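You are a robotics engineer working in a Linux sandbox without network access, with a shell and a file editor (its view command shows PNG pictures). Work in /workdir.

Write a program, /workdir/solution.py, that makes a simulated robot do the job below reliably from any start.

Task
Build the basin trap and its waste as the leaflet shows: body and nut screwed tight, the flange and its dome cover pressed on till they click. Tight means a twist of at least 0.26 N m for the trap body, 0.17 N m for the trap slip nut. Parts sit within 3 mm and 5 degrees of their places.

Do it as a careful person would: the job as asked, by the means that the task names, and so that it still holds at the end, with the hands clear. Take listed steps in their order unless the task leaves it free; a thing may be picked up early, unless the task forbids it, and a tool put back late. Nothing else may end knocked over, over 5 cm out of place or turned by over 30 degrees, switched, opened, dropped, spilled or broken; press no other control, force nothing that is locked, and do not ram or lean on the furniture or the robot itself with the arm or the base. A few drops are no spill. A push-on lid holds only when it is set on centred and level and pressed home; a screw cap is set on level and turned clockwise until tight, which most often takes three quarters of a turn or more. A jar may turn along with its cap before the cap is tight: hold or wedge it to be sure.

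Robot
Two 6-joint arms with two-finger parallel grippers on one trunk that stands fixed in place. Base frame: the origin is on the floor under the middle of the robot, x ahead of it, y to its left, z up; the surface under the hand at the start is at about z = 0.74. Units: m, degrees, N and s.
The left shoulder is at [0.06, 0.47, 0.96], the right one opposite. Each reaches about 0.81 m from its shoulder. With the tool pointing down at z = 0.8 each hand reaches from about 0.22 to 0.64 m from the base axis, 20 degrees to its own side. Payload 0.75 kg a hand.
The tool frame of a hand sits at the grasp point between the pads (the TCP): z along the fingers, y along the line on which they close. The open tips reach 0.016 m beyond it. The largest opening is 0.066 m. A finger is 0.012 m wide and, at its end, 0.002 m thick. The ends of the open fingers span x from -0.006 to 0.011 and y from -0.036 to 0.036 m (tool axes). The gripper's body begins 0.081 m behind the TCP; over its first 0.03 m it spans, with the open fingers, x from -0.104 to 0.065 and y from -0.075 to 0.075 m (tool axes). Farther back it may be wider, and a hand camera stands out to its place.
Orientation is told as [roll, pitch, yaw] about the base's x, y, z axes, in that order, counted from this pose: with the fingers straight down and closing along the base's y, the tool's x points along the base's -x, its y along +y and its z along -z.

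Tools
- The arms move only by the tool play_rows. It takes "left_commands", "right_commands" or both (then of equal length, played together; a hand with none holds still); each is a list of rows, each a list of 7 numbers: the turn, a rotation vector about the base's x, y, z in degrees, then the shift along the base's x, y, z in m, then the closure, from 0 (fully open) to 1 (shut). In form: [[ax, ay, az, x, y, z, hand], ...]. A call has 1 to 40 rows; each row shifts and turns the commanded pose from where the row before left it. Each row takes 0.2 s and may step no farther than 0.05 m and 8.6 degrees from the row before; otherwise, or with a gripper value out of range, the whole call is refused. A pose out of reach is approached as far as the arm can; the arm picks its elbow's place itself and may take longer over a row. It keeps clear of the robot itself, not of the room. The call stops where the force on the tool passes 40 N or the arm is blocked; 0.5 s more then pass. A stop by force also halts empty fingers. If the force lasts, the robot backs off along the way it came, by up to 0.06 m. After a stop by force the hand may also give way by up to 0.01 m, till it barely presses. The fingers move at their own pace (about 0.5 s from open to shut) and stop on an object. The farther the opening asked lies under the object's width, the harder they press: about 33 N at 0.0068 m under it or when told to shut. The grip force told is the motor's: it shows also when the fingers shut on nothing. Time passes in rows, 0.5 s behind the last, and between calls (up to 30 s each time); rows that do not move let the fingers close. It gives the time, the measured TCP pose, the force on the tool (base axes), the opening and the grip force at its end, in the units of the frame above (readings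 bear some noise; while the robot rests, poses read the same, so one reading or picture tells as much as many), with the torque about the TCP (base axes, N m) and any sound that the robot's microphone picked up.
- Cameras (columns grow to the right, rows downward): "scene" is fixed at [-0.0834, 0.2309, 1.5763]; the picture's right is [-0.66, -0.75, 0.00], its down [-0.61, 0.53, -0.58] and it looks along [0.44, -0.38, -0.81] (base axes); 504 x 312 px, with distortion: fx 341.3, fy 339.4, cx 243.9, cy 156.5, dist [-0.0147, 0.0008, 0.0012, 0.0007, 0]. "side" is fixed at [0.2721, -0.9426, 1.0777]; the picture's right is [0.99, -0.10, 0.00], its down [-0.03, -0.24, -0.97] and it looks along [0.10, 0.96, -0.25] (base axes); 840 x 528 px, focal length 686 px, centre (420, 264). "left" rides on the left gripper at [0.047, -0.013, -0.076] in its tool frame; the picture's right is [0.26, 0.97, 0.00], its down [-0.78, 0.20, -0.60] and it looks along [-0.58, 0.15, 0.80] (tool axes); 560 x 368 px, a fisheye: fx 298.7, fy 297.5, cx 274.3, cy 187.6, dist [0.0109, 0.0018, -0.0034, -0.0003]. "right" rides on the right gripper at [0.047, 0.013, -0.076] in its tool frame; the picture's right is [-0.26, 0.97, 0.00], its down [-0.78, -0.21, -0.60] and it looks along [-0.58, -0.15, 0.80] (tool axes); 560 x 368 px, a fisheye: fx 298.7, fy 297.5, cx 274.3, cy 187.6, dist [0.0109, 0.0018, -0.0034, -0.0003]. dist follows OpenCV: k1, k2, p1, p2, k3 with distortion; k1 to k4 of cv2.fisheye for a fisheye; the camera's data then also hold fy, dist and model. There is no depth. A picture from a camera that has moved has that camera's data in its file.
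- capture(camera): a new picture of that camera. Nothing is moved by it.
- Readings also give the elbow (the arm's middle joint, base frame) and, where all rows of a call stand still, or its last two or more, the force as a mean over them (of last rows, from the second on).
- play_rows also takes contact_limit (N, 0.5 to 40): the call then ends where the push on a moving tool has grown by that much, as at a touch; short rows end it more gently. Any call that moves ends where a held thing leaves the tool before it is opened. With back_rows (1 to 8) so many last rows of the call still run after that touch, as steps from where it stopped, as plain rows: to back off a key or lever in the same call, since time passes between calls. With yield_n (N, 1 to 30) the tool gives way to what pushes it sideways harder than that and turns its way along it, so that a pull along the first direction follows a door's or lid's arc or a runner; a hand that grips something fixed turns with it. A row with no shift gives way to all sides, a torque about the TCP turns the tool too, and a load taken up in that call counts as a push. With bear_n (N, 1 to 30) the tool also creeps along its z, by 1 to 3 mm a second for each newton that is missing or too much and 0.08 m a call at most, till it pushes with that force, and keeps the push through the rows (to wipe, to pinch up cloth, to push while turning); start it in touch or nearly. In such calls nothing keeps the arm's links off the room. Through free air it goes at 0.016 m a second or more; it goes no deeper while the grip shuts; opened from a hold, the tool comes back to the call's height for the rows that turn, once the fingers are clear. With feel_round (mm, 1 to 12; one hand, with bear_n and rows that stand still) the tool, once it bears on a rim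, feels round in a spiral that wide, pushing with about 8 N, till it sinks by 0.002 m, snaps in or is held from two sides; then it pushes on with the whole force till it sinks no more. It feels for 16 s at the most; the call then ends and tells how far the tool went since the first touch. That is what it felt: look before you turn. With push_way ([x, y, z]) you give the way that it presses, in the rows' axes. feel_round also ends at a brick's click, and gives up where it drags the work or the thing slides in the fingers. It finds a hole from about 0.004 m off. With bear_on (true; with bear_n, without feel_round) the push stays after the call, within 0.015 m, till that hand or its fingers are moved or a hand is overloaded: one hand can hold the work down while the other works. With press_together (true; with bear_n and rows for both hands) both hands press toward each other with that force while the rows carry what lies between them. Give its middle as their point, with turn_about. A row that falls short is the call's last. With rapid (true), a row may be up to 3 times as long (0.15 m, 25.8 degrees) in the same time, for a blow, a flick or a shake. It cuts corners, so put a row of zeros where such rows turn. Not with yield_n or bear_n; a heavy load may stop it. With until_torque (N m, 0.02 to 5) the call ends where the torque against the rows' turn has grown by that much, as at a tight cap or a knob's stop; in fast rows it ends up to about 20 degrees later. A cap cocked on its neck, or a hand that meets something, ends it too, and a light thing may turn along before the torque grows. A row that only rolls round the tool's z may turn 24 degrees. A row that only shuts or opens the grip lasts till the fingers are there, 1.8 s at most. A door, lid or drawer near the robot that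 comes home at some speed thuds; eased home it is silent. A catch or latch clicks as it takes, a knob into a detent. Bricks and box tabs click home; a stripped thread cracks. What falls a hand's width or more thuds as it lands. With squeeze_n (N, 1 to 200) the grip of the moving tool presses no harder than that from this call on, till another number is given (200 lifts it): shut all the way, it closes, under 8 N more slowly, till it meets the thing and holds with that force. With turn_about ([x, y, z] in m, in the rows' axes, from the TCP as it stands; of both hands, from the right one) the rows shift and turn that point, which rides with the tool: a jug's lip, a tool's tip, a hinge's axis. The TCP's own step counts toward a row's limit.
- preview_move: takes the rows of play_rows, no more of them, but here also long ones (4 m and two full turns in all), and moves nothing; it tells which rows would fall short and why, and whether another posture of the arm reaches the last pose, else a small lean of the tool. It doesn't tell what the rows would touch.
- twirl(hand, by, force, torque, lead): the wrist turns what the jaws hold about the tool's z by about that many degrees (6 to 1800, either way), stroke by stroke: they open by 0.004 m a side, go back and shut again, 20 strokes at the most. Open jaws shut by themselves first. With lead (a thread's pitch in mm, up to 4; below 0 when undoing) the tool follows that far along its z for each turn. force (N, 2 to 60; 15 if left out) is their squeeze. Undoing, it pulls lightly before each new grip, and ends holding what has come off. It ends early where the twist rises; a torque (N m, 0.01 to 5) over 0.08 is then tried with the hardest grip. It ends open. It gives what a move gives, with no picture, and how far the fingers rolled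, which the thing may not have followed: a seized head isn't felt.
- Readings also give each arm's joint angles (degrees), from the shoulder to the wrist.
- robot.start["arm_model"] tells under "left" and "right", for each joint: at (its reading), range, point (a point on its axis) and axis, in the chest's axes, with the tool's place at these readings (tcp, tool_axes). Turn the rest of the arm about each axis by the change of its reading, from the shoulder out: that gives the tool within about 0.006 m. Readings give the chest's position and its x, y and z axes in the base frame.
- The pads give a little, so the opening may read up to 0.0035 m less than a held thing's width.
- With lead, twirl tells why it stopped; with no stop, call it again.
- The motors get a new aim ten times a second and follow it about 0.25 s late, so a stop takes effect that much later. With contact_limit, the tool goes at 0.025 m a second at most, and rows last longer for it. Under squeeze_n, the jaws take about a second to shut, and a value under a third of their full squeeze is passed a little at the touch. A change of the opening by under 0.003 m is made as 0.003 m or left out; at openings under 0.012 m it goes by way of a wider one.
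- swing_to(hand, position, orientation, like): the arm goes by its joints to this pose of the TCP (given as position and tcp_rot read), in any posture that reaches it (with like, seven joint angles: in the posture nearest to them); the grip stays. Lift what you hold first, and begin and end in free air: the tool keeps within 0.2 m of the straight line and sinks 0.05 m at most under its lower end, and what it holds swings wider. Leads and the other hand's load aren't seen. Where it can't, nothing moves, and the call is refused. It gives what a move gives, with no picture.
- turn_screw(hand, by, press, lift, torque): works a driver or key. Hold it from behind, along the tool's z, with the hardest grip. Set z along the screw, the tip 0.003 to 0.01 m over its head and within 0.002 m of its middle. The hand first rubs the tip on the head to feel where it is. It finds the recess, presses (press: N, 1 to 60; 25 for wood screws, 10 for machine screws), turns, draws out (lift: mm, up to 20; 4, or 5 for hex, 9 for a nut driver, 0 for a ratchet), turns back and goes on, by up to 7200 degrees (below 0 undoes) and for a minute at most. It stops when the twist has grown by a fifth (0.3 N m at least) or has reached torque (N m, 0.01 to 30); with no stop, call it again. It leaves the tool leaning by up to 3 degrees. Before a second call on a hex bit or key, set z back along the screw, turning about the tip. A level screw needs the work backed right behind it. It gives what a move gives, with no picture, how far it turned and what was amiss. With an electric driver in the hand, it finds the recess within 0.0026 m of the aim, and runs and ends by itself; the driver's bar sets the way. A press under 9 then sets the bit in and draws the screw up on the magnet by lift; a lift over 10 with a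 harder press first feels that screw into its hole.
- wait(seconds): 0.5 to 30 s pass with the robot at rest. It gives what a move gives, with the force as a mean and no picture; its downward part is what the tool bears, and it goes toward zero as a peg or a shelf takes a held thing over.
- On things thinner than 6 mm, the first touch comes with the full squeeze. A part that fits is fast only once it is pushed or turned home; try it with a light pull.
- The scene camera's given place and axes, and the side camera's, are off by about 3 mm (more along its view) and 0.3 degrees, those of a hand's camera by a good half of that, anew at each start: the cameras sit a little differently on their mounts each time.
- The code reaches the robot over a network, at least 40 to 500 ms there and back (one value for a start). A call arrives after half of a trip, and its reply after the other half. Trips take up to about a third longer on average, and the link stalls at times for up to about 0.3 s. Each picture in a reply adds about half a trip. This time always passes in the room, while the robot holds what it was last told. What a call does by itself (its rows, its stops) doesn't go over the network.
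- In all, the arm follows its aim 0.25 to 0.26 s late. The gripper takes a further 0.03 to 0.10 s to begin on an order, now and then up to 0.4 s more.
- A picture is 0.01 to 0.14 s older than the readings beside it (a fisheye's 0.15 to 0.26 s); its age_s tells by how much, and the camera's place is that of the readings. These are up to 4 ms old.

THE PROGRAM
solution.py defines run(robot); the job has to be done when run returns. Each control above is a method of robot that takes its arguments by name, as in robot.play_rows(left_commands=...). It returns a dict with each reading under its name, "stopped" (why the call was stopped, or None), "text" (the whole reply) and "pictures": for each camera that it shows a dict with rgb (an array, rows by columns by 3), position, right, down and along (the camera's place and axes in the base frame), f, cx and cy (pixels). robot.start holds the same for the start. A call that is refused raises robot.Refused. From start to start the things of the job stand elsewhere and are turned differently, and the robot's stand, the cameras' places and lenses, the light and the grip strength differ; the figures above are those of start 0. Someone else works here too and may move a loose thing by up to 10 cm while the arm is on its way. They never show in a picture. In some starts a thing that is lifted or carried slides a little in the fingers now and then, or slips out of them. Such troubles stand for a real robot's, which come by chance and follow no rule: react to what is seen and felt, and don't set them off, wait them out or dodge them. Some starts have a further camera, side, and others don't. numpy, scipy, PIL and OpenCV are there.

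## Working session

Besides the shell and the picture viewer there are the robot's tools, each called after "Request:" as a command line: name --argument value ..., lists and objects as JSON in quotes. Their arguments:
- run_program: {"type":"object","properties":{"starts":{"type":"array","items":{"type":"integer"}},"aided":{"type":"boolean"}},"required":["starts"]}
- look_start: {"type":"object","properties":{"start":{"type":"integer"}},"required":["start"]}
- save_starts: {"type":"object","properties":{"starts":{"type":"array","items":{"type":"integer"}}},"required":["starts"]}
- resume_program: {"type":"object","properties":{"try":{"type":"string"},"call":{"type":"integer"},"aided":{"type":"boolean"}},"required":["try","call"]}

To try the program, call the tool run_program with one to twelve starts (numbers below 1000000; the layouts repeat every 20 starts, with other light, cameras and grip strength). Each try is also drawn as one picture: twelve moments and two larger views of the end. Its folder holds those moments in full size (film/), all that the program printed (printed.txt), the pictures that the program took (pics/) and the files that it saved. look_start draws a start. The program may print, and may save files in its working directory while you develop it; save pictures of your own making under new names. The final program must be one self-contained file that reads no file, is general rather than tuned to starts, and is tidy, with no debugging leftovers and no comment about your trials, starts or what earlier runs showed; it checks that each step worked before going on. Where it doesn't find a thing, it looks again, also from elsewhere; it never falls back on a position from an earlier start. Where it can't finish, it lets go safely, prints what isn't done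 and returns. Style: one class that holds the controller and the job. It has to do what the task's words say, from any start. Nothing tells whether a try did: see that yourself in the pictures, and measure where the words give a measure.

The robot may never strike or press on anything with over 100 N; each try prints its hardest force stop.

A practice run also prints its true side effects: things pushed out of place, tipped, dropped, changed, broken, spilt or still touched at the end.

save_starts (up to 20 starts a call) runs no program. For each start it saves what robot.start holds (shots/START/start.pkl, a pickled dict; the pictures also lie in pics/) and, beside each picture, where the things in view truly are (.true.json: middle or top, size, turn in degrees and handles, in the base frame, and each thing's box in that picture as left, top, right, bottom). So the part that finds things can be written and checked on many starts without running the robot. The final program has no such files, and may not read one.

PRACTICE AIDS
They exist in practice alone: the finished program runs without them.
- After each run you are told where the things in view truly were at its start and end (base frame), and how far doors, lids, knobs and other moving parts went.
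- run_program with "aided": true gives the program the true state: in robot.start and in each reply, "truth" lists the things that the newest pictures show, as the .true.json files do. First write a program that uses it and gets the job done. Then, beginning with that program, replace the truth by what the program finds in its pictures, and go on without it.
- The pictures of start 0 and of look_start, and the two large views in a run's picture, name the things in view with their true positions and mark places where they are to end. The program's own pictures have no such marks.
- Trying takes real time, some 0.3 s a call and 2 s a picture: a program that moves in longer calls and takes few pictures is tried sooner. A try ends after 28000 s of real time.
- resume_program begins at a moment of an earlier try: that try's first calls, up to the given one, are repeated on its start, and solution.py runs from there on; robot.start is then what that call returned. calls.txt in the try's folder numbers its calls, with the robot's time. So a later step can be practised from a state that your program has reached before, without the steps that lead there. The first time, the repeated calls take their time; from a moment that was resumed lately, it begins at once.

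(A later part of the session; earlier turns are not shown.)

```bash
cd /workdir && cat src/c_calibration.py src/d_shapes.py
```

```text
# ------------------------------------------------------------------ calibration

BOARD_HALF, BOARD_CORNER = np.array([0.156, 0.2615]), 0.009

# An arm's errors: six joint zeros, the shift and tilt of its base, the shift and turn of its
# camera, and the pixels by which that camera's blur moves the board's outline.
ERROR_SPREAD = np.r_[3, 0.7, 0.7, 2.5, 2.5, 2.5, 0.04, 0.04, 0.008, 0.4, 0.4, [2 * MM] * 3, [0.3] * 3, 0.4]
JOINT_PLAY = np.full(6, 0.05)


def base_pose(hand, errors):
    return turned(pose(errors[6:9]), turn([*errors[9:11], 0]), SHOULDER[hand] + errors[6:9])


def true_tool(hand, errors, q):
    return base_pose(hand, errors) @ forward(hand, q + errors[:6])


def true_camera(arm, errors, q):
    return true_tool(arm.name, errors, q) @ nudged(arm.mount, errors[11:17])


def beyond_board(points):
    """Signed distance of points from the board's teal area, seen from above."""
    out = np.abs(points[..., :2]) - BOARD_HALF + BOARD_CORNER
    return np.linalg.norm(np.maximum(out, 0), axis=-1) + np.minimum(out.max(-1), 0) - BOARD_CORNER


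def outline_misfit(arm, shot, errors, play):
    """Pixels by which a shot's outline misses the board, and their slopes for the errors."""
    shot.camera = true_camera(arm, errors, shot.q + play)
    shot.tool = true_tool(arm.name, errors, shot.q + play)
    on, outside = on_level(shot.camera, shot.outline)
    pixel = np.maximum(abs(beyond_board(outside) - beyond_board(on)), 0.7 * MM * shot.camera[2, 3] / 0.3)
    miss, by_camera = slopes(lambda step: beyond_board(on_level(nudged(shot.camera, step), shot.outline[0])) / pixel,
                             np.zeros(6), [1e-5] * 3 + [1e-3] * 3)
    by_errors = slopes(lambda e: step_between(shot.camera, true_camera(arm, e, shot.q + play)),
                       errors, ERROR_SPREAD * 1e-3)[1]
    return miss + errors[17], by_camera @ by_errors + np.eye(18)[17]


def calibrate(arm, shots, tolerances):
    """Refine the arm's errors from shots of the board; return the share of the outline that fits."""
    size = len(ERROR_SPREAD)
    prior = block_diag(arm.knowledge, *[np.diag(JOINT_PLAY**-2.0)] * len(shots))
    change = np.zeros(len(prior))
    for tolerance in tolerances:
        normal, pull, misses = prior.copy(), prior @ change, []
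        for index, shot in enumerate(shots):
            own = np.r_[:size, size + 6 * index:size + 6 * index + 6]
            miss, slope = outline_misfit(arm, shot, arm.errors + change[:size], change[own[size:]])
            slope = np.c_[slope, slope[:, :6]]
            weight = 0.3 / tolerance**2 / (1 + (miss / tolerance / 2)**2)**2
            normal[np.ix_(own, own)] += slope.T * weight @ slope
            pull[own] += slope.T * weight @ miss
            misses.extend(miss)
        change -= np.linalg.solve(normal, pull)
    arm.errors = arm.errors + change[:size]
    arm.knowledge = np.linalg.inv(np.linalg.inv(normal)[:size, :size])
    for shot, play in zip(shots, change[size:].reshape(-1, 6)):
        outline_misfit(arm, shot, arm.errors, play)
    return np.sum(np.abs(misses) < 1) / max(len(misses), 100)


def board_middle(shots):
    """Rough middle of the board, from where the shots show teal."""
    grid = np.stack(np.meshgrid(np.arange(0, 0.9, 0.01), np.arange(-0.6, 0.6, 0.01), [0.0]), -1)[:, :, 0]
    votes = np.zeros(grid.shape[:2], np.float32)
    for shot in shots:
        seen = sample(shot.image, project(shot, grid))
        votes += 1.0 * is_teal(seen) - is_wood(seen)
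    fit = cv2.boxFilter(np.sign(votes), -1, tuple(int(200 * half) for half in BOARD_HALF))
    return grid[np.unravel_index(fit.argmax(), fit.shape)]


# ------------------------------------------------------------------ shapes

def lathe(tubes, rims=(), frame=np.eye(4)):
    """A round piece, given in mm: tubes as (bore, radius, foot, top), visible rims as (radius, height)."""
    return SimpleNamespace(tubes=np.array(tubes) * MM, rims=np.reshape(rims, (-1, 2)) * MM, frame=frame)


# Each part's frame lies in the middle of its foot, with z up as the part is built in.
SHAPES = {
    "bowl": [lathe([(0, 28.2, 0, 4), (21.1, 28.2, 4, 36.5), (21.1, 24.5, 36.5, 50)],
                   [(21.1, 50), (24.6, 49.9), (28.1, 36.5), (27.9, 0.7)])],
    "seal": [lathe([(24.7, 28.6, 0, 4)], [(24.9, 3.8), (28.5, 3.4), (24.8, 0.5), (28.3, 0.4)])],
    "body": [lathe([(24.7, 29.2, 0, 15), (17.6, 25.9, 15, 64), (17.6, 23.3, 64, 67), (17.6, 20.3, 67, 82)],
                   [(17.6, 81.9), (20.5, 81.9), (20, 68.3), (29.1, 15), (29.2, 0.3), (24.7, 0)]),
             lathe([(14.5, 17.9, 18, 39), (15.2, 21.6, 39, 55.5)], [(21.1, 39), (20.4, 55.4), (15.2, 55.6)],
                   pose([0, 0, 0.042], turn(Y * 90)))],
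    "pipe": [lathe([(13.7, 16, 0, 105)], [(13.7, 105), (16, 105), (13.7, 0), (16, 0)])],
    "washer": [lathe([(16.2, 19.3, 0, 3.5), (16.2, 20, 3.5, 7)], [(16.1, 7), (20.1, 6.8), (16.2, 0.3), (19, 0.2)])],
    "ring": [lathe([(16.3, 20.3, 0, 3)], [(16.3, 3), (20.3, 2.8), (16.3, 0), (20.3, 0.2)])],
    "nut": [lathe([(21, 25.5, 0, 21), (16.4, 24.4, 21, 24)], [(16.4, 24), (24.2, 24), (25.5, 0), (21, 0)])],
    "flange": [lathe([(16.3, 18.8, 0, 18), (13.7, 20, 18, 43), (15.9, 29.2, 43, 46)],
                     [(28.4, 45.9), (16, 46), (13.7, 43.2), (29, 43.2), (20.2, 18.3), (18.8, 0), (16.3, 0)])],
    "basket": [lathe([(0, 13, 0, 2), (11.6, 13, 2, 14), (0, 5.8, 2, 38)], [(13, 0.6), (13, 14), (11.6, 14), (5.5, 38.1)])],
    "dome": [lathe([(0, 25.9, 0, 8.3), (0, 20, 8.3, 12), (0, 10, 12, 15)], [(25.9, 8.3), (25.8, 0)])],
    "nest": [lathe([(29.5, 37, 0, 9)], [(29.5, 9), (37, 9), (37, 0)])],
    "stub": [lathe([(0, 22, 0, 10)], [(22, 10), (22, 0)])],
    "peg": [lathe([(0, 12, 0, 18)], [(12, 18), (12, 0)])],
    "long rails": [lathe([(0, 3.5, -32, 32)], frame=pose([0, y, 0.0035], turn(Y * 90))) for y in (-0.0145, 0.0145)],
    "short rails": [lathe([(0, 3.5, -24, 24)], frame=pose([0, y, 0.0035], turn(Y * 90))) for y in (-0.0105, 0.0105)],
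}


def circle(count):
    turns = np.linspace(0, 2 * np.pi, count, endpoint=False)
    return np.column_stack([np.cos(turns), np.sin(turns), 0 * turns])


def pieces(parts):
    """Each round piece of some parts, with its pose."""
    return [(piece, part.pose @ piece.frame) for part in parts for piece in part.pieces]


def edges_of(part, eye, spacing):
    """Points on a part's rims and on the sides of its walls as seen from an eye, and their ways along."""
    points, ways = [], []
    for piece, frame in pieces([part]):
        own_points, own_ways = [], []
        for radius, height in piece.rims:
            spokes = circle(int(6.3 * radius / spacing) + 4)
            own_points.append(spokes * radius + Z * height)
            own_ways.append(np.cross(Z, spokes))
        toward = carry(inverse(frame), eye) * [1, 1, 0]
        for _, radius, foot, top in piece.tubes:
            share = min(radius / np.linalg.norm(toward), 1)
            heights = np.arange(foot + spacing / 2, top - spacing / 2, spacing / np.sqrt(1.05 - share**2))
            for side in (-1, 1):
                spoke = share * unit(toward) + side * np.sqrt(1 - share**2) * np.cross(Z, unit(toward))
                own_points.append(spoke * radius + np.outer(heights, Z))
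                own_ways.append(np.outer(heights * 0 + 1, Z))
        points.append(carry(frame, np.vstack(own_points)))
        ways.append(np.vstack(own_ways) @ frame[:3, :3].T)
    return np.vstack(points), np.vstack(ways)


def hidden(points, eye, parts, skin=0.7 * MM):
    """Which points these parts hide from an eye."""
    result = np.zeros(len(points), bool)
    for piece, frame in pieces(parts):
        start = carry(inverse(frame), points)
        way = carry(inverse(frame), eye) - start + 1e-9
        bore, radius, foot, top = piece.tubes.T[..., None]
        ends = np.clip(np.sort([(foot + skin / 2 - start[:, 2]) / way[:, 2],
                                (top - skin / 2 - start[:, 2]) / way[:, 2]], 0), 0, 1)
        nearest = np.clip(-np.sum(start[:, :2] * way[:, :2], 1) / np.sum(way[:, :2]**2, 1), *ends)
        off = np.linalg.norm(start[:, :2] + np.array([*ends, nearest])[..., None] * way[:, :2], axis=-1)
        result |= ((ends[1] > ends[0]) & (off[2] < radius - skin) & (off.max(0) > bore + skin)).any(0)
    return result


def distance_to(points, parts):
    """Signed distance of points from the nearest of some parts, their bores counted as filled."""
    result = np.full(len(points), 1.0)
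    for piece, frame in pieces(parts):
        local = carry(inverse(frame), points)
        _, radius, foot, top = piece.tubes.T[..., None]
        out = np.hypot(local[:, 0], local[:, 1]) - radius
        over = np.maximum(foot - local[:, 2], local[:, 2] - top)
        apart = np.hypot(np.maximum(out, 0), np.maximum(over, 0)) + np.minimum(np.maximum(out, over), 0)
        result = np.minimum(result, apart.min(0))
    return result


def solid(points, part):
    """Which points, told in a part's own frame, lie in its walls."""
    result = np.zeros(len(points), bool)
    for piece in part.pieces:
        x, y, z = carry(inverse(piece.frame), points).T
        bore, radius, foot, top = piece.tubes.T[..., None]
        result |= ((np.hypot(x, y) > bore) & (np.hypot(x, y) < radius) & (z > foot) & (z < top)).any(0)
    return result


def new_part(name, place=np.eye(4), shape=None):
    """A part's record: its pose, its round pieces and points all over its outside."""
    shape = shape or SHAPES[name]
    skin = [carry(piece.frame, circle(16) * radius + Z * height)
            for piece in shape for _, radius, foot, top in piece.tubes
            for height in np.linspace(foot, top, int((top - foot) / 0.02) + 2)]
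    return SimpleNamespace(name=name, pose=place, pieces=shape, skin=np.vstack(skin),
                           height=shape[0].tubes[:, 3].max())


def joined(parts):
    """Several parts taken as one, in the frame of the first."""
    first = parts[0]
    return new_part(first.name, first.pose, [
        SimpleNamespace(tubes=piece.tubes, rims=piece.rims, frame=inverse(first.pose) @ frame)
        for piece, frame in pieces(parts)])


def move_along(parts, place):
    """Give the first of some parts a new pose, and take the others with it."""
    change = place @ inverse(parts[0].pose)
    for part in parts:
        part.pose = change @ part.pose


def middle_of(part):
    return carry(part.pose, Z * part.height / 2)


def floor_under(points):
    """Height of the board or table under points."""
    return np.where(beyond_board(points) < 0.006, 0.0, -0.008)


def off_leaflet(points, leaflet):
    """Signed distance of points from the leaflet and its stand; the frame lies at its foot."""
    x, y, z = carry(inverse(leaflet), points).T
    return np.max([0.5 * (z + 0.008) - 0.866 * x, abs(y) - 0.215, z - 0.26], 0)


def off_platform(points):
    """Signed distance of points in the robot's frame from the slab that bears its arms."""
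    return np.maximum(points[:, 0] - 0.215, points[:, 2] - 0.835)


# ------------------------------------------------------------------ the gripper

# Cuts through a finger, in mm: z, from x, to x, and how far its inner and outer faces lie outside the gap.
FINGER = np.array([(16, -3, 10, 0, 2), (0, -8, 12, 1, 11), (-20, -17, 16, 2.5, 22), (-35, -23, 19, 3.5, 27),
                   (-45, -27, 25, 4, 29), (-52, -27, 26, 4.5, 29), (-72, -21, 17, 5, 28)]) * MM
# Its rail, motor, wrist and two cameras, as boxes between two corners.
HOUSING = np.array([[(-26, -77, -98), (18, 77, -72)], [(-42, -22, -135), (12, 22, -84)],
                    [(-42, -28, -215), (25, 28, -135)], [(-118, -32, -139), (-58, 32, -95)],
                    [(16, -24, -92), (65, 24, -70)]]) * MM


def finger_cuts(gap, side):
    """Corners of the cuts through one finger."""
    return np.stack([np.column_stack([FINGER[:, x], side * (gap / 2 + FINGER[:, y]), FINGER[:, 0]])
                     for x, y in ((1, 3), (2, 3), (2, 4), (1, 4))], 1)


def finger_mask(shot):
    """The pixels of a shot that the hand's own fingers cover."""
    mask = np.zeros(shot.image.shape[:2], np.uint8)
    for side in (-1, 1):
        cuts = finger_cuts(shot.gap, side)
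        cuts = np.linspace(cuts, np.roll(cuts, 1, 1), 6).swapaxes(0, 1).reshape(len(cuts), -1, 3)
        pixels = project(shot, carry(shot.tool, cuts)).astype(np.int32)
        for pair in zip(pixels, pixels[1:]):
            cv2.fillConvexPoly(mask, cv2.convexHull(np.vstack(pair)), 1)
    return mask


def hand_cloud():
    """Points all over the shut hand, and for each the side to which it goes as the hand opens."""
    points, sides = [], []
    for side in (-1, 1):
        cuts = finger_cuts(0, side)
        cuts = np.linspace(cuts, np.roll(cuts, 1, 1), 3, endpoint=False)
        points.append(np.linspace(cuts[:, :-1], cuts[:, 1:], 3, endpoint=False).reshape(-1, 3))
        sides += [side] * len(points[-1])
    for low, high in HOUSING:
        grid = np.stack(np.meshgrid(*[np.linspace(a, b, int((b - a) / 0.025) + 2) for a, b in zip(low, high)]), -1)
        points.append(grid[((grid == low) | (grid == high)).any(-1)])
        sides += [0] * len(points[-1])
    return np.vstack(points), np.outer(sides, Y)


HAND_POINTS, HAND_SIDES = hand_cloud()
# Away from the fingertips the hand's shape is known less well, so it keeps more room there.
HAND_MARGIN = np.clip(-0.1 * HAND_POINTS[:, 2], 0, 0.008)


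def hand_points(tool, gap):
    return carry(tool, HAND_POINTS + HAND_SIDES * gap / 2)
```

```bash
cd /workdir && cat src/e_fitting.py src/f_finding.py
```

```text
# ------------------------------------------------------------------ fitting shapes to pictures

def prepare(shot):
    """Add to a shot the mask of its free pixels and the slopes of its colours."""
    fingers = finger_mask(shot)
    dark = (shot.image.max(-1) < 75) & (cv2.dilate(fingers, np.ones((17, 17))) > 0)
    shot.free = 1 - cv2.dilate(fingers | dark, np.ones((7, 7)))
    shot.free[:2] = shot.free[-2:] = shot.free[:, :2] = shot.free[:, -2:] = 0
    shot.slopes = [cv2.Sobel(shot.image, -1, *order) * shot.free[..., None] / 8 for order in ((1, 0), (0, 1))]


def trace(part, shots, others, reach, spacing):
    """Edge strength across each visible edge point of a part, in half pixels up to the reach,
    and the pixels by which the point moves across for a nudge of the part."""
    strengths, motions = [np.zeros((0, 4 * reach + 1))], [np.zeros((0, 6))]
    for shot in shots:
        eye = shot.camera[:3, 3]
        points, ways = edges_of(part, eye, spacing * np.linalg.norm(eye - part.pose[:3, 3]) / shot.lens.focus[0])
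        shown = (sample(shot.free, project(shot, points[None]))[0] > 0) & ~hidden(points, eye, [part, *others])
        if shown.sum() < 8:
            continue
        points, ways = points[shown], ways[shown]
        pixels = project(shot, points)
        moved = (project(shot, points + 1e-4 * np.eye(3)[:, None]) - pixels) / 1e-4
        along = unit(np.einsum("nk,knp->np", ways, moved))
        across = along[:, ::-1] * [-1, 1]
        motion = np.sum(moved * across, -1).T
        motions.append(np.c_[motion, np.radians(np.cross(points - part.pose[:3, 3], motion))])
        probes = pixels[:, None] + np.arange(-reach, reach + 0.1, 0.5)[:, None] * across[:, None]
        by_x, by_y = (sample(slope, probes) for slope in shot.slopes)
        rise, stray = (np.linalg.norm(by_x * way[:, :1, None] + by_y * way[:, 1:, None], axis=-1)
                       for way in (across, along))
        strengths.append(np.maximum(rise - stray, 0))
    return np.vstack(strengths), np.vstack(motions)


def seek(part, shots, others, freedom, reach):
    """Try nudges within the freedom (a matrix of ranges) and take the one that lies on most edges."""
    strength, motion = trace(part, shots, others, reach, 7)
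    if len(strength) < 12:
        return -1.0
    worth = (strength / (strength + 8)).astype(np.float32)
    worth -= cv2.blur(worth, (21, 1))
    worth[:, [0, -1]] = 0
    rng, best = np.random.default_rng(0), np.zeros(freedom.shape[1])
    for scale, count in ((1, 900), (0.3, 300), (0.1, 200)):
        tries = best + scale * rng.uniform(-1, 1, (count, len(best))) * (np.arange(count) > 0)[:, None]
        at = np.clip(np.rint(2 * (reach + tries @ (motion @ freedom).T)), 0, 4 * reach).astype(int)
        scores = worth[np.arange(len(worth)), at].mean(1) - 0.01 * np.mean(tries**2, 1)
        best = tries[scores.argmax()]
    part.pose = nudged(part.pose, freedom @ best)
    return scores.max()


def polish(part, shots, others, freedom):
    """Draw the part's edges onto the nearest seen ones; return the share of them that is found."""
    start, amount, share = part.pose, np.zeros(freedom.shape[1]), 0.0
    offsets = np.arange(-4, 4.1, 0.5)
    for tolerance in (1.5, 1.0, 0.7, 0.6):
        strength, motion = trace(part, shots, others, 4, 3)
        if len(strength) < 25:
            return 0.0
        crest = (strength >= np.roll(strength, 1, 1)) & (strength >= np.roll(strength, -1, 1))
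        choice = np.argmax(crest * strength / (strength + 15) * np.exp(-(offsets / tolerance)**2 / 4), 1)
        at, rise = peak(np.where(abs(np.arange(len(offsets)) - choice[:, None]) <= 1, strength, 0))
        miss, slope = at / 2 - 4, motion @ freedom
        weight = 0.5 * rise**2 / (rise**2 + 100) / (1 + (miss / tolerance)**2)**2
        amount += np.linalg.solve(slope.T * weight @ slope + 4 * np.eye(len(amount)),
                                  slope.T * weight @ miss - 4 * amount)
        part.pose = nudged(start, freedom @ amount)
        share = np.mean((abs(miss) < 1.2) & (rise > 3.5))
    return share


def play_of(part, shifts, turns, axes=np.eye(3), centre=None):
    """Freedom to shift (mm) along some axes, and to turn about them through a centre."""
    lever = part.pose[:3, 3] - (middle_of(part) if centre is None else centre)
    columns = np.r_[np.c_[axes, np.radians(np.cross(axes.T, lever)).T], np.c_[0 * axes, axes]]
    ranges = np.r_[np.array(shifts) * MM, turns]
    return (columns * ranges)[:, ranges > 0]


# ------------------------------------------------------------------ finding things on the table

GREY, BLACK, RED, BLUE, YELLOW, WOOD = range(6)
HUES = {"seal": BLACK, "washer": RED, "ring": BLUE, "basket": YELLOW}
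# How far a part's axis is tipped when it lies on its side.
LYING = {"bowl": 90, "body": 94, "pipe": 90, "nut": 90, "flange": 78, "basket": 100}
CELL = 0.004
FIELD = np.stack(np.meshgrid(np.arange(-0.28, 0.34, CELL), np.arange(-0.54, 0.54, CELL),
                             np.arange(0.002, 0.116, CELL), indexing="ij"), -1)


def tints(image):
    """Red and blue against green, and brightness, all as logarithms."""
    red, green, blue = np.moveaxis(np.log(image + 8), -1, 0)
    return np.stack([red - green, blue - green, green], -1)


def white_balance(shots):
    """What tints a camera gives to a middle grey, judged by the board and the table."""
    spots = FIELD[::3, ::3, 0]
    colours = np.vstack([sample(shot.image, project(shot, spots)) for shot in shots])
    out = np.vstack([beyond_board(spots)] * len(shots))
    teal = np.median(tints(colours[is_teal(colours) & (out < 0)]), 0)
    wood = np.median(tints(colours[is_wood(colours) & (out > 0.01) & (out < 0.12)]), 0)
    return (teal + wood) / 2 + [0.11, 0.12, 0]


def hues_of(shot):
    """How much each pixel looks like each hue, from 0 to 1."""
    red, blue, light = np.moveaxis(tints(shot.image) - shot.balance, -1, 0)

    def above(value, limit, width):
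        return np.clip(0.5 + (value - limit) / width, 0, 1)

    plain = above(red, -0.2, 0.1) * above(-red, -0.3, 0.1)
    pale = plain * above(blue, -0.17, 0.08) * above(-blue, -0.2, 0.1)
    black = above(-light, 0.55, 0.4) * above(-abs(red), -0.3, 0.1)
    return np.stack([pale, black, above(red - abs(blue), 0.3, 0.3), above(blue, 0.2, 0.15),
                     above(-blue, 0.7, 0.3), plain * above(-blue, 0.17, 0.08)], -1).astype(np.float32)


def hues_at(points, shots):
    """The mean hues that the shots show at a table of points."""
    total, count = 0, 0.3
    for shot in shots:
        pixels = project(shot, points).astype(np.float32)
        free = sample(shot.free, pixels)[..., None]
        total, count = total + free * sample(hues_of(shot), pixels), count + free
    return total / count


def find_leaflet(shots):
    """Pose of the middle of the leaflet's foot: paper lies inside its outline, wood before and beside it."""
    slope = np.array([0.5, 0, 0.866])
    rims = [(Y * y, slope, -X) for y in np.linspace(-0.2, 0.2, 9)]
    rims += [(side * 0.21 * Y + slope * up, -side * Y, side * Y) for side in (-1, 1) for up in (0.01, 0.03, 0.06)]
    paper, bare = (np.array([rim[0] - 0.008 * Z + reach * rim[way] for rim in rims for reach in (0.005, 0.02)])
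                   for way in (1, 2))
    rng, best = np.random.default_rng(0), np.array([0.22, 0, 0])
    for scale in (1, 0.3, 0.1):
        tries = best + scale * rng.uniform(-1, 1, (1000, 3)) * [0.07, 0.25, 14]
        poses = [pose([x, y, 0], turn(Z * yaw)) for x, y, yaw in tries]
        grey = hues_at(np.array([carry(place, np.vstack([paper, bare])) for place in poses]), shots)[..., GREY]
        choice = np.argmax(grey[:, :len(paper)].mean(1) - grey[:, len(paper):].mean(1))
        best = tries[choice]
    return poses[choice]


def rested(part, rotation):
    """The pose in which a part so turned rests on the level zero, with its middle over the origin."""
    middle = rotation[:, 2] * part.height / 2
    return pose([-middle[0], -middle[1], -(part.skin @ rotation[2]).min()], rotation)


def stances(part):
    """The poses in which a part may stand or lie."""
    spouted = len(part.pieces) > 1
    turns = [turn(Z * yaw) for yaw in range(0, 360, 15)]
    rotations = (turns if spouted else turns[:1]) + [turn(X * 180)] * (part.name in ("bowl", "nut", "flange", "dome"))
    if part.name in LYING:
        tips = [LYING[part.name], -LYING[part.name]][:1 + spouted]
        rotations += [yaw @ turn(X * tip) for tip in tips for yaw in turns]
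    poses = [rested(part, rotation) for rotation in rotations]
    return poses + [shifted(poses[0], Z * 0.007)] * int(part.height < 0.01)


def hull_of(shots, leaflet):
    """The hues that all shots agree on in each cell over the table, and where a thing may lie."""
    points = FIELD + Z * floor_under(FIELD)[..., None]
    hull = hues_at(points.reshape(len(points), -1, 3), shots).reshape(*points.shape[:3], -1)**2
    ground = points[:, :, 0]
    top = (hull[:, :, 0, WOOD] > 0.4) | (beyond_board(ground) < 0.02)
    labels = cv2.connectedComponents(cv2.erode(top.astype(np.uint8), np.ones((3, 3))))[1]
    table = labels == np.median(labels[beyond_board(ground) < 0])
    table = cv2.fillConvexPoly(np.zeros(table.shape, np.uint8), cv2.convexHull(cv2.findNonZero(table.astype(np.uint8))), 1)
    return hull, (table > 0) & (off_leaflet(ground.reshape(-1, 3), leaflet).reshape(table.shape) > 0.01)


def guesses(part, poses, hull, vacant):
    """The likeliest places for a part in some poses: its hue fills it there, and ends round it."""
    filled = hull[..., HUES.get(part.name, GREY)]
    cells = np.argwhere(vacant & (cv2.dilate(filled[..., 1:8].max(-1), np.ones((7, 7))) > 0.25))
    strides, values = np.array([filled[0].size, filled.shape[2], 1]), filled.ravel()
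    cloud = np.random.default_rng(0).uniform(part.skin.min(0) - 0.01, part.skin.max(0) + 0.01, (6000, 3))
    depth = distance_to(cloud, [new_part(part.name, shape=part.pieces)])
    inside, outside = cloud[solid(cloud, part)][:120], cloud[(depth > 0.004) & (depth < 0.009)][:120]
    scores = np.zeros((len(poses), len(cells)))
    for row, place in zip(scores, poses):
        for points, weight in ((inside, 1), (outside, -0.6)):
            steps = np.rint((carry(place, points) - FIELD[0, 0, 0] * Z) / CELL).astype(int)
            steps = steps[(steps[:, 2] >= 0) & (steps[:, 2] < filled.shape[2])]
            row += weight * values.take((cells @ strides[:2])[:, None] + steps @ strides, mode="clip").mean(1)
    found, marks = [], np.array([place[:3, :3] @ [0.5 * (len(part.pieces) > 1), 0, 1] for place in poses])
    spots = FIELD[cells[:, 0], cells[:, 1], 0] * [1, 1, 0]
    while len(found) < 14 and scores.size and scores.max() > 0.08:
        row, cell = np.unravel_index(scores.argmax(), scores.shape)
        found.append(shifted(poses[row], spots[cell] + Z * floor_under(spots[cell])))
        near = np.linalg.norm(spots - spots[cell], axis=1) < 0.035
        scores[np.ix_(np.linalg.norm(marks - marks[row], axis=1) < 0.6, near)] = -1
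        scores[abs(marks[:, 2] - marks[row, 2]) < 0.5] -= 0.05 * near
    return found


def sliding(part, shift, twist):
    """Freedom to slide about on the table and to turn there."""
    round_and_upright = len(part.pieces) == 1 and abs(part.pose[2, 2]) > 0.999
    return play_of(part, [shift, shift, 0], [0, 0, 0 if round_and_upright else twist])


def tumbling(part, shift, tip):
    """Freedom to shift and to tip any way."""
    return play_of(part, [shift] * 3, [tip, tip, tip * (len(part.pieces) > 1)], part.pose[:3, :3])


def levelled(part):
    """The part's pose with its axis upright."""
    return turned(part.pose, turn_onto(part.pose[:3, 2], Z), middle_of(part))


def pin_down(part, poses, shots, others):
    """Fit the part from each of some poses and keep the best; return how well that lies on edges."""
    trials = []
    for place in poses:
        part.pose = place
        near = sorted(shots, key=lambda shot: np.linalg.norm(shot.camera[:3, 3] - place[:3, 3]))[:6]
        trials.append((seek(part, near, others, sliding(part, 9, 14), 14), part.pose, near))
    results = [(0.0, part.pose)]
    for _, part.pose, near in sorted(trials, key=lambda trial: -trial[0])[:5]:
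        for shift, tip in ((4, 18), (2, 6)):
            seek(part, near, others, tumbling(part, shift, tip), 12)
        polish(part, near, others, tumbling(part, 3, 6))
        results.append((seek(part, near, others, sliding(part, 0.01, 0.01), 8), part.pose))
    score, part.pose = max(results, key=lambda result: result[0])
    pin_down.results = results
    return score
```

```bash
cd /workdir && cat src/m_motion.py src/n_planning.py
```

```text
# ------------------------------------------------------------------ the controller

FULL_GAP = 0.066
HOME = np.array([10.0, -15, 90, 0, 90, 0])
# Where the right hand goes to look over the table: x, y and z in the robot's frame, lean and roll.
SURVEY = [(0.25, -0.04, 0.95, -15, -50), (0.24, -0.24, 1.01, 20, -70), (0.23, -0.40, 0.98, 10, 60),
          (0.34, -0.37, 0.97, 10, 70), (0.38, -0.41, 0.96, 30, 100), (0.47, -0.36, 1.02, 30, 160)]


class Setback(Exception):
    """A step did not go as planned."""


class TrapBuilder:
    """Drives both arms, keeps track of the parts and puts them together."""

    def __init__(self, robot):
        self.robot = robot
        self.arms = [SimpleNamespace(name=hand, held=None, grip=0.0) for hand in HANDS]
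        self.parts, self.leaflet = {}, pose([0.172, 0, 0])
        self.fixtures = [new_part(name, pose([x, y, 0])) for name, x, y in
                         (("nest", 0.025, 0), ("stub", 0.095, -0.135), ("peg", 0.09, 0.15))]
        self.read(robot.start)
        for arm in self.arms:
            arm.aim = arm.q
            arm.errors, arm.knowledge = -0.748 * np.eye(18)[8], np.diag(ERROR_SPREAD**-2.0)
            arm.slack = np.array([[0, -1.2, -0.4, 0, 0.1, 0], [0.13, 1.05, 0.45, 0.12, 0.25, 0.15]]).T
            arm.doubt = np.eye(2) * (0.3 * arm.slack[:, 1, None, None])**2
            start = robot.start["pictures"][arm.name]
            camera = pose(start["position"], np.column_stack([start[key] for key in ("right", "down", "along")]))
            arm.mount = inverse(forward(arm.name, arm.q)) @ camera

    # -------------------------------------------------------------- readings and rows

    def read(self, reply):
        self.reply = reply
        for arm in self.arms:
            axes = Rotation.from_euler("xyz", reply[arm.name + "_tcp_rot"], degrees=True).as_matrix()
            arm.q = sharpened(arm.name, np.delete(reply[arm.name + "_joint angles"], 2),
                              pose(reply[arm.name + "_position"], axes @ FINGERS_DOWN))
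            arm.gap = reply[arm.name + "_finger_gap"]
            if arm.held:
                arm.held.pose = self.tool(arm) @ arm.hold

    def tool(self, arm, q=None):
        """Where the tool truly is, or would be at other readings."""
        return true_tool(arm.name, arm.errors, arm.q if q is None else q)

    def joints(self, arm, tool, near=None):
        """The readings at which the tool truly has this pose; None if there are none."""
        q = backward(arm.name, inverse(base_pose(arm.name, arm.errors)) @ tool, arm.q if near is None else near)
        if q is not None and (JOINT_LOW < q - arm.errors[:6]).all() and (q - arm.errors[:6] < JOINT_HIGH).all():
            return q - arm.errors[:6]
        return None

    def play(self, arm, aims, **options):
        """Send the motors through these joint angles, in rows of allowed length."""
        rows = []
        for aim in aims:
            step = step_between(forward(arm.name, arm.aim), forward(arm.name, aim))
            count = int(max(np.linalg.norm(step[:3]) / 0.045, np.linalg.norm(step[3:]) / 8.4)) + 1
            rows += [[*(np.roll(step, 3) / count).tolist(), float(arm.grip)]] * count
            arm.aim = aim
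        for first in range(0, len(rows), 40):
            self.read(self.robot.play_rows(**{arm.name + "_commands": rows[first:first + 40]}, **options))
            if self.reply["stopped"] or "out of reach" in self.reply["text"]:
                arm.aim = arm.q
                raise Setback("the arm was stopped: " + str(self.reply["stopped"] or "out of reach"))

    def swing(self, arm, q):
        """Go by the joints to q. This also makes the motors' aim known exactly."""
        arm.aim = q + arm.slack[:, 0] * leverage(arm.name, q)
        tool = forward(arm.name, arm.aim)
        angles = Rotation.from_matrix(tool[:3, :3] @ FINGERS_DOWN).as_euler("xyz", degrees=True)
        self.read(self.robot.swing_to(hand=arm.name, position=tool[:3, 3].tolist(), orientation=angles.tolist(),
                                      like=np.insert(arm.aim, 2, 0).tolist()))

    def steer(self, arm, path, free=True, push=np.zeros(3)):
        """Lead the joints along a path, aiming ahead by what sag and friction hold back."""
        start = arm.q
        ways = np.clip(np.diff([start, *path], axis=0) / 0.03, -1, 1)
        levers, drag = [leverage(arm.name, q) for q in (start, *path)], arm.slack[:, 1]
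        rests = [start, *path] + arm.slack[:, 0] * levers + strain_for(arm.name, start, push)
        aims = rests + drag * np.vstack([ways[0], ways])
        self.play(arm, [*aims, aims[-1], aims[-1], rests[-1]])
        arm.doubt[:, 0, 0] += (drag * np.abs(path[-1] - start)[1:].max() / 50)**2 + (drag / 40)**2
        for joint in np.flatnonzero(free & (np.abs(ways[-1]) == 1)):
            blend, doubt = np.array([levers[-1][joint], ways[-1, joint]]), arm.doubt[joint]
            gain = doubt @ blend / (blend @ doubt @ blend + 0.13**2)
            arm.slack[joint] += gain * np.clip(path[-1][joint] - arm.q[joint], -0.7, 0.7)
            doubt -= np.outer(gain, blend @ doubt)

    def between(self, arm, start, end, pace=1.0):
        """Joint angles from start to end, a row apart."""
        travel = np.abs(end - start) @ np.linalg.norm(jacobian(arm.name, start)[:3], axis=0)
        count = int(max(travel / 0.05, np.linalg.norm(end - start) / 8) / pace) + 1
        return list(np.linspace(start, end, count + 1)[1:])

    def line(self, arm, start, goal, stride=0.02):
        """Joint angles that take the tool in a straight line to a pose; None if it can't."""
        tool, path = self.tool(arm, start), [start]
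        step = step_between(tool, goal)
        count = int(max(np.linalg.norm(step[:3]) / stride, np.linalg.norm(step[3:]) / 8)) + 1
        for share in np.linspace(0, 1, count + 1)[1:]:
            path.append(self.joints(arm, nudged(tool, share * step), path[-1]))
            if path[-1] is None or np.abs(path[-1] - path[-2]).max() > 30:
                return None
        return path[1:]

    def settle(self, arm, goal, within=0.5 * MM, tries=5):
        """Correct the tool's pose till it is that close to the goal."""
        for _ in range(tries):
            step = step_between(self.tool(arm), goal)
            if np.linalg.norm(step * [1, 1, 0.5, MM, MM, MM]) < within:
                break
            self.steer(arm, self.line(arm, arm.q, goal, 5 * MM))

    def set_grip(self, arm, gap, **options):
        arm.grip = float(np.clip(1 - gap / FULL_GAP, 0, 1))
        self.play(arm, [arm.aim], **options)

    # -------------------------------------------------------------- looking

    def snap(self, arm):
        picture = self.robot.capture(camera=arm.name)["pictures"][arm.name]
        lens = SimpleNamespace(focus=np.array([picture["f"], picture["fy"]]), dist=picture["dist"],
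                               centre=np.array([picture["cx"], picture["cy"]]))
        shot = SimpleNamespace(hand=arm.name, q=arm.q, gap=arm.gap, lens=lens, tool=self.tool(arm),
                               camera=true_camera(arm, arm.errors, arm.q),
                               image=cv2.GaussianBlur(picture["rgb"].astype(np.float32), (0, 0), 0.7))
        shot.outline = board_outline(shot)
        return shot

    def look(self, arm):
        shot = self.snap(arm)
        calibrate(arm, [shot], [2, 1, 0.5, 0.5])
        prepare(shot)
        return shot

    def survey(self):
        """Photograph the table from all round with each hand, and calibrate its arm from that."""
        shots = []
        for arm in self.arms:
            self.swing(arm, HOME)
        for arm in self.arms:
            side, own = MIRROR[arm.name], []
            for x, y, height, lean, roll in SURVEY:
                place = np.array([x, side * y, height - 0.748])
                heading = bearing(place - SHOULDER[arm.name])
                goal = self.joints(arm, pose(place, tool_axes(heading, lean, side * roll)))
                self.steer(arm, self.between(arm, arm.q, goal))
                own.append(self.snap(arm))
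            self.steer(arm, self.between(arm, arm.q, HOME))
            shots.append(own)
        middle = board_middle(sum(shots, []))
        for arm, own in zip(self.arms, shots):
            arm.errors[6:9] -= middle
            calibrate(arm, own, [30, 20, 12, 8, 5, 3, 2, 1.2, 0.8, 0.5, 0.5])
            for shot in own:
                prepare(shot)
        return sum(shots, [])

    # -------------------------------------------------------------- finding the way

    def other(self, arm):
        return self.arms[arm is self.arms[0]]

    def shoulder(self, arm):
        return carry(base_pose(arm.name, arm.errors), SHOULDER[arm.name])

    def things(self, *but):
        return [part for part in [*self.parts.values(), *self.fixtures] if not any(part is one for one in but)]

    def cloud(self, arm, q, gap):
        """Points on a hand and its forearm, and the room that each of them needs."""
        tool = self.tool(arm, q)
        elbow = carry(base_pose(arm.name, arm.errors), elbow_at(arm.name, q))
        forearm = np.linspace(elbow, carry(tool, -Z * HAND_LENGTH), 8)
        return np.vstack([hand_points(tool, gap), forearm]), np.r_[HAND_MARGIN, [0.045] * 8]

    def room(self, points, *but):
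        """Distance of points from the table and all that lies on it."""
        centre = points.mean(0)
        span = np.linalg.norm(points - centre, axis=1).max() + 0.12
        near = [part for part in self.things(*but) if np.linalg.norm(part.pose[:3, 3] - centre) < span]
        return np.min([points[:, 2] - floor_under(points), off_leaflet(points, self.leaflet),
                       distance_to(points, near)], 0)

    def clearance(self, arm, q, gap=None, but=(), load=True):
        """The least room that a hand, and what it holds, has at these joint angles."""
        points, needs = self.cloud(arm, q, arm.gap if gap is None else gap)
        if arm.held and load:
            points = np.vstack([points, carry(self.tool(arm, q) @ arm.hold, arm.held.skin)])
            needs = np.r_[needs, np.zeros(len(arm.held.skin))]
        other = self.other(arm)
        theirs, their_needs = self.cloud(other, other.q, other.gap)
        apart, index = cKDTree(theirs).query(points, distance_upper_bound=0.12)
        apart -= np.r_[their_needs, 0][index] + 0.004
        own = off_platform(carry(inverse(base_pose(arm.name, arm.errors)), points))
        return float((np.min([self.room(points, arm.held, *but), apart, own], 0) - needs).min())

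    def way_up(self, arm, q, rise):
        """Joint angles that raise the tool, drawing it in as far as the arm's length asks."""
        tool = shifted(self.tool(arm, q), Z * rise)
        wrist = carry(tool, -Z * HAND_LENGTH) - self.shoulder(arm)
        excess = np.linalg.norm(wrist[:2]) - np.sqrt(max(0.598**2 - wrist[2]**2, 0))
        return self.line(arm, q, shifted(tool, -unit(wrist * [1, 1, 0]) * max(excess, 0)), 0.03) if rise else []

    def route(self, arm, goal):
        """The lowest clear path to joint angles; None if there is none."""
        least = min(self.clearance(arm, arm.q), self.clearance(arm, goal))
        need = min(0.015, 0.7 * least - MM, least - MM)
        level = self.tool(arm, goal)[2, 3] - self.tool(arm)[2, 3]
        choices = [(0, 0)] + [(rise + max(level, 0), rise + max(-level, 0)) for rise in (0, 0.04, 0.09, 0.15, 0.22)]
        for by_home in (False, True):
            for first, last in choices:
                out, back = self.way_up(arm, arm.q, first), self.way_up(arm, goal, last)
                if out is None or back is None:
                    continue
                stops = [[arm.q, *out][-1], *[HOME] * by_home, [goal, *back][-1]]
                over = sum((self.between(arm, a, b) for a, b in zip(stops, stops[1:])), [])
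                path = out + over + [goal, *back][::-1][1:]
                if all(self.clearance(arm, q) > need for q in path) and \
                        all(self.clearance(arm, (a + b) / 2) > need for a, b in zip([arm.q, *path], path)):
                    return path
        return None

    def travel(self, arm, goal):
        """Go to joint angles round whatever is in the way."""
        if np.abs(goal - arm.q).max() < 1:
            return
        path = self.route(arm, goal)
        if path is None:
            raise Setback("found no clear way for the %s hand" % arm.name)
        self.steer(arm, path)

    def strain(self, q):
        """How awkward a posture is: near a straight elbow or wrist, or a joint's limit."""
        spare = np.minimum(q - JOINT_LOW, JOINT_HIGH - q).min()
        return max(50 - q[2], 0) + max(30 - abs(q[4]), 0) + max(12 - spare, 0) + (abs(q[3]) + abs(q[5])) / 40

    def viewpoint(self, arm, target, toward=None):
        """Joint angles from which a hand looks at a point from the side, if it can from that bearing."""
        options, own = [], bearing(target - self.shoulder(arm))
        for swing, lean, distance in product(range(-60, 61, 15), (25, 40, 55, 70), (0.07, 0.1, 0.14, 0.19)):
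            axes = tool_axes(own + swing, lean)
            q = self.joints(arm, pose(target - axes[:, 2] * distance, axes), HOME)
            if q is not None:
                askew = 0 if toward is None else 30 * abs(np.cos(np.radians(own + swing - toward)))
                options.append((250 * distance + abs(lean - 55) / 3 + askew + self.strain(q) / 3, q))
        for _, q in sorted(options, key=lambda option: option[0]):
            if self.clearance(arm, q) > 0.02 and self.route(arm, q):
                return q
        return None
```

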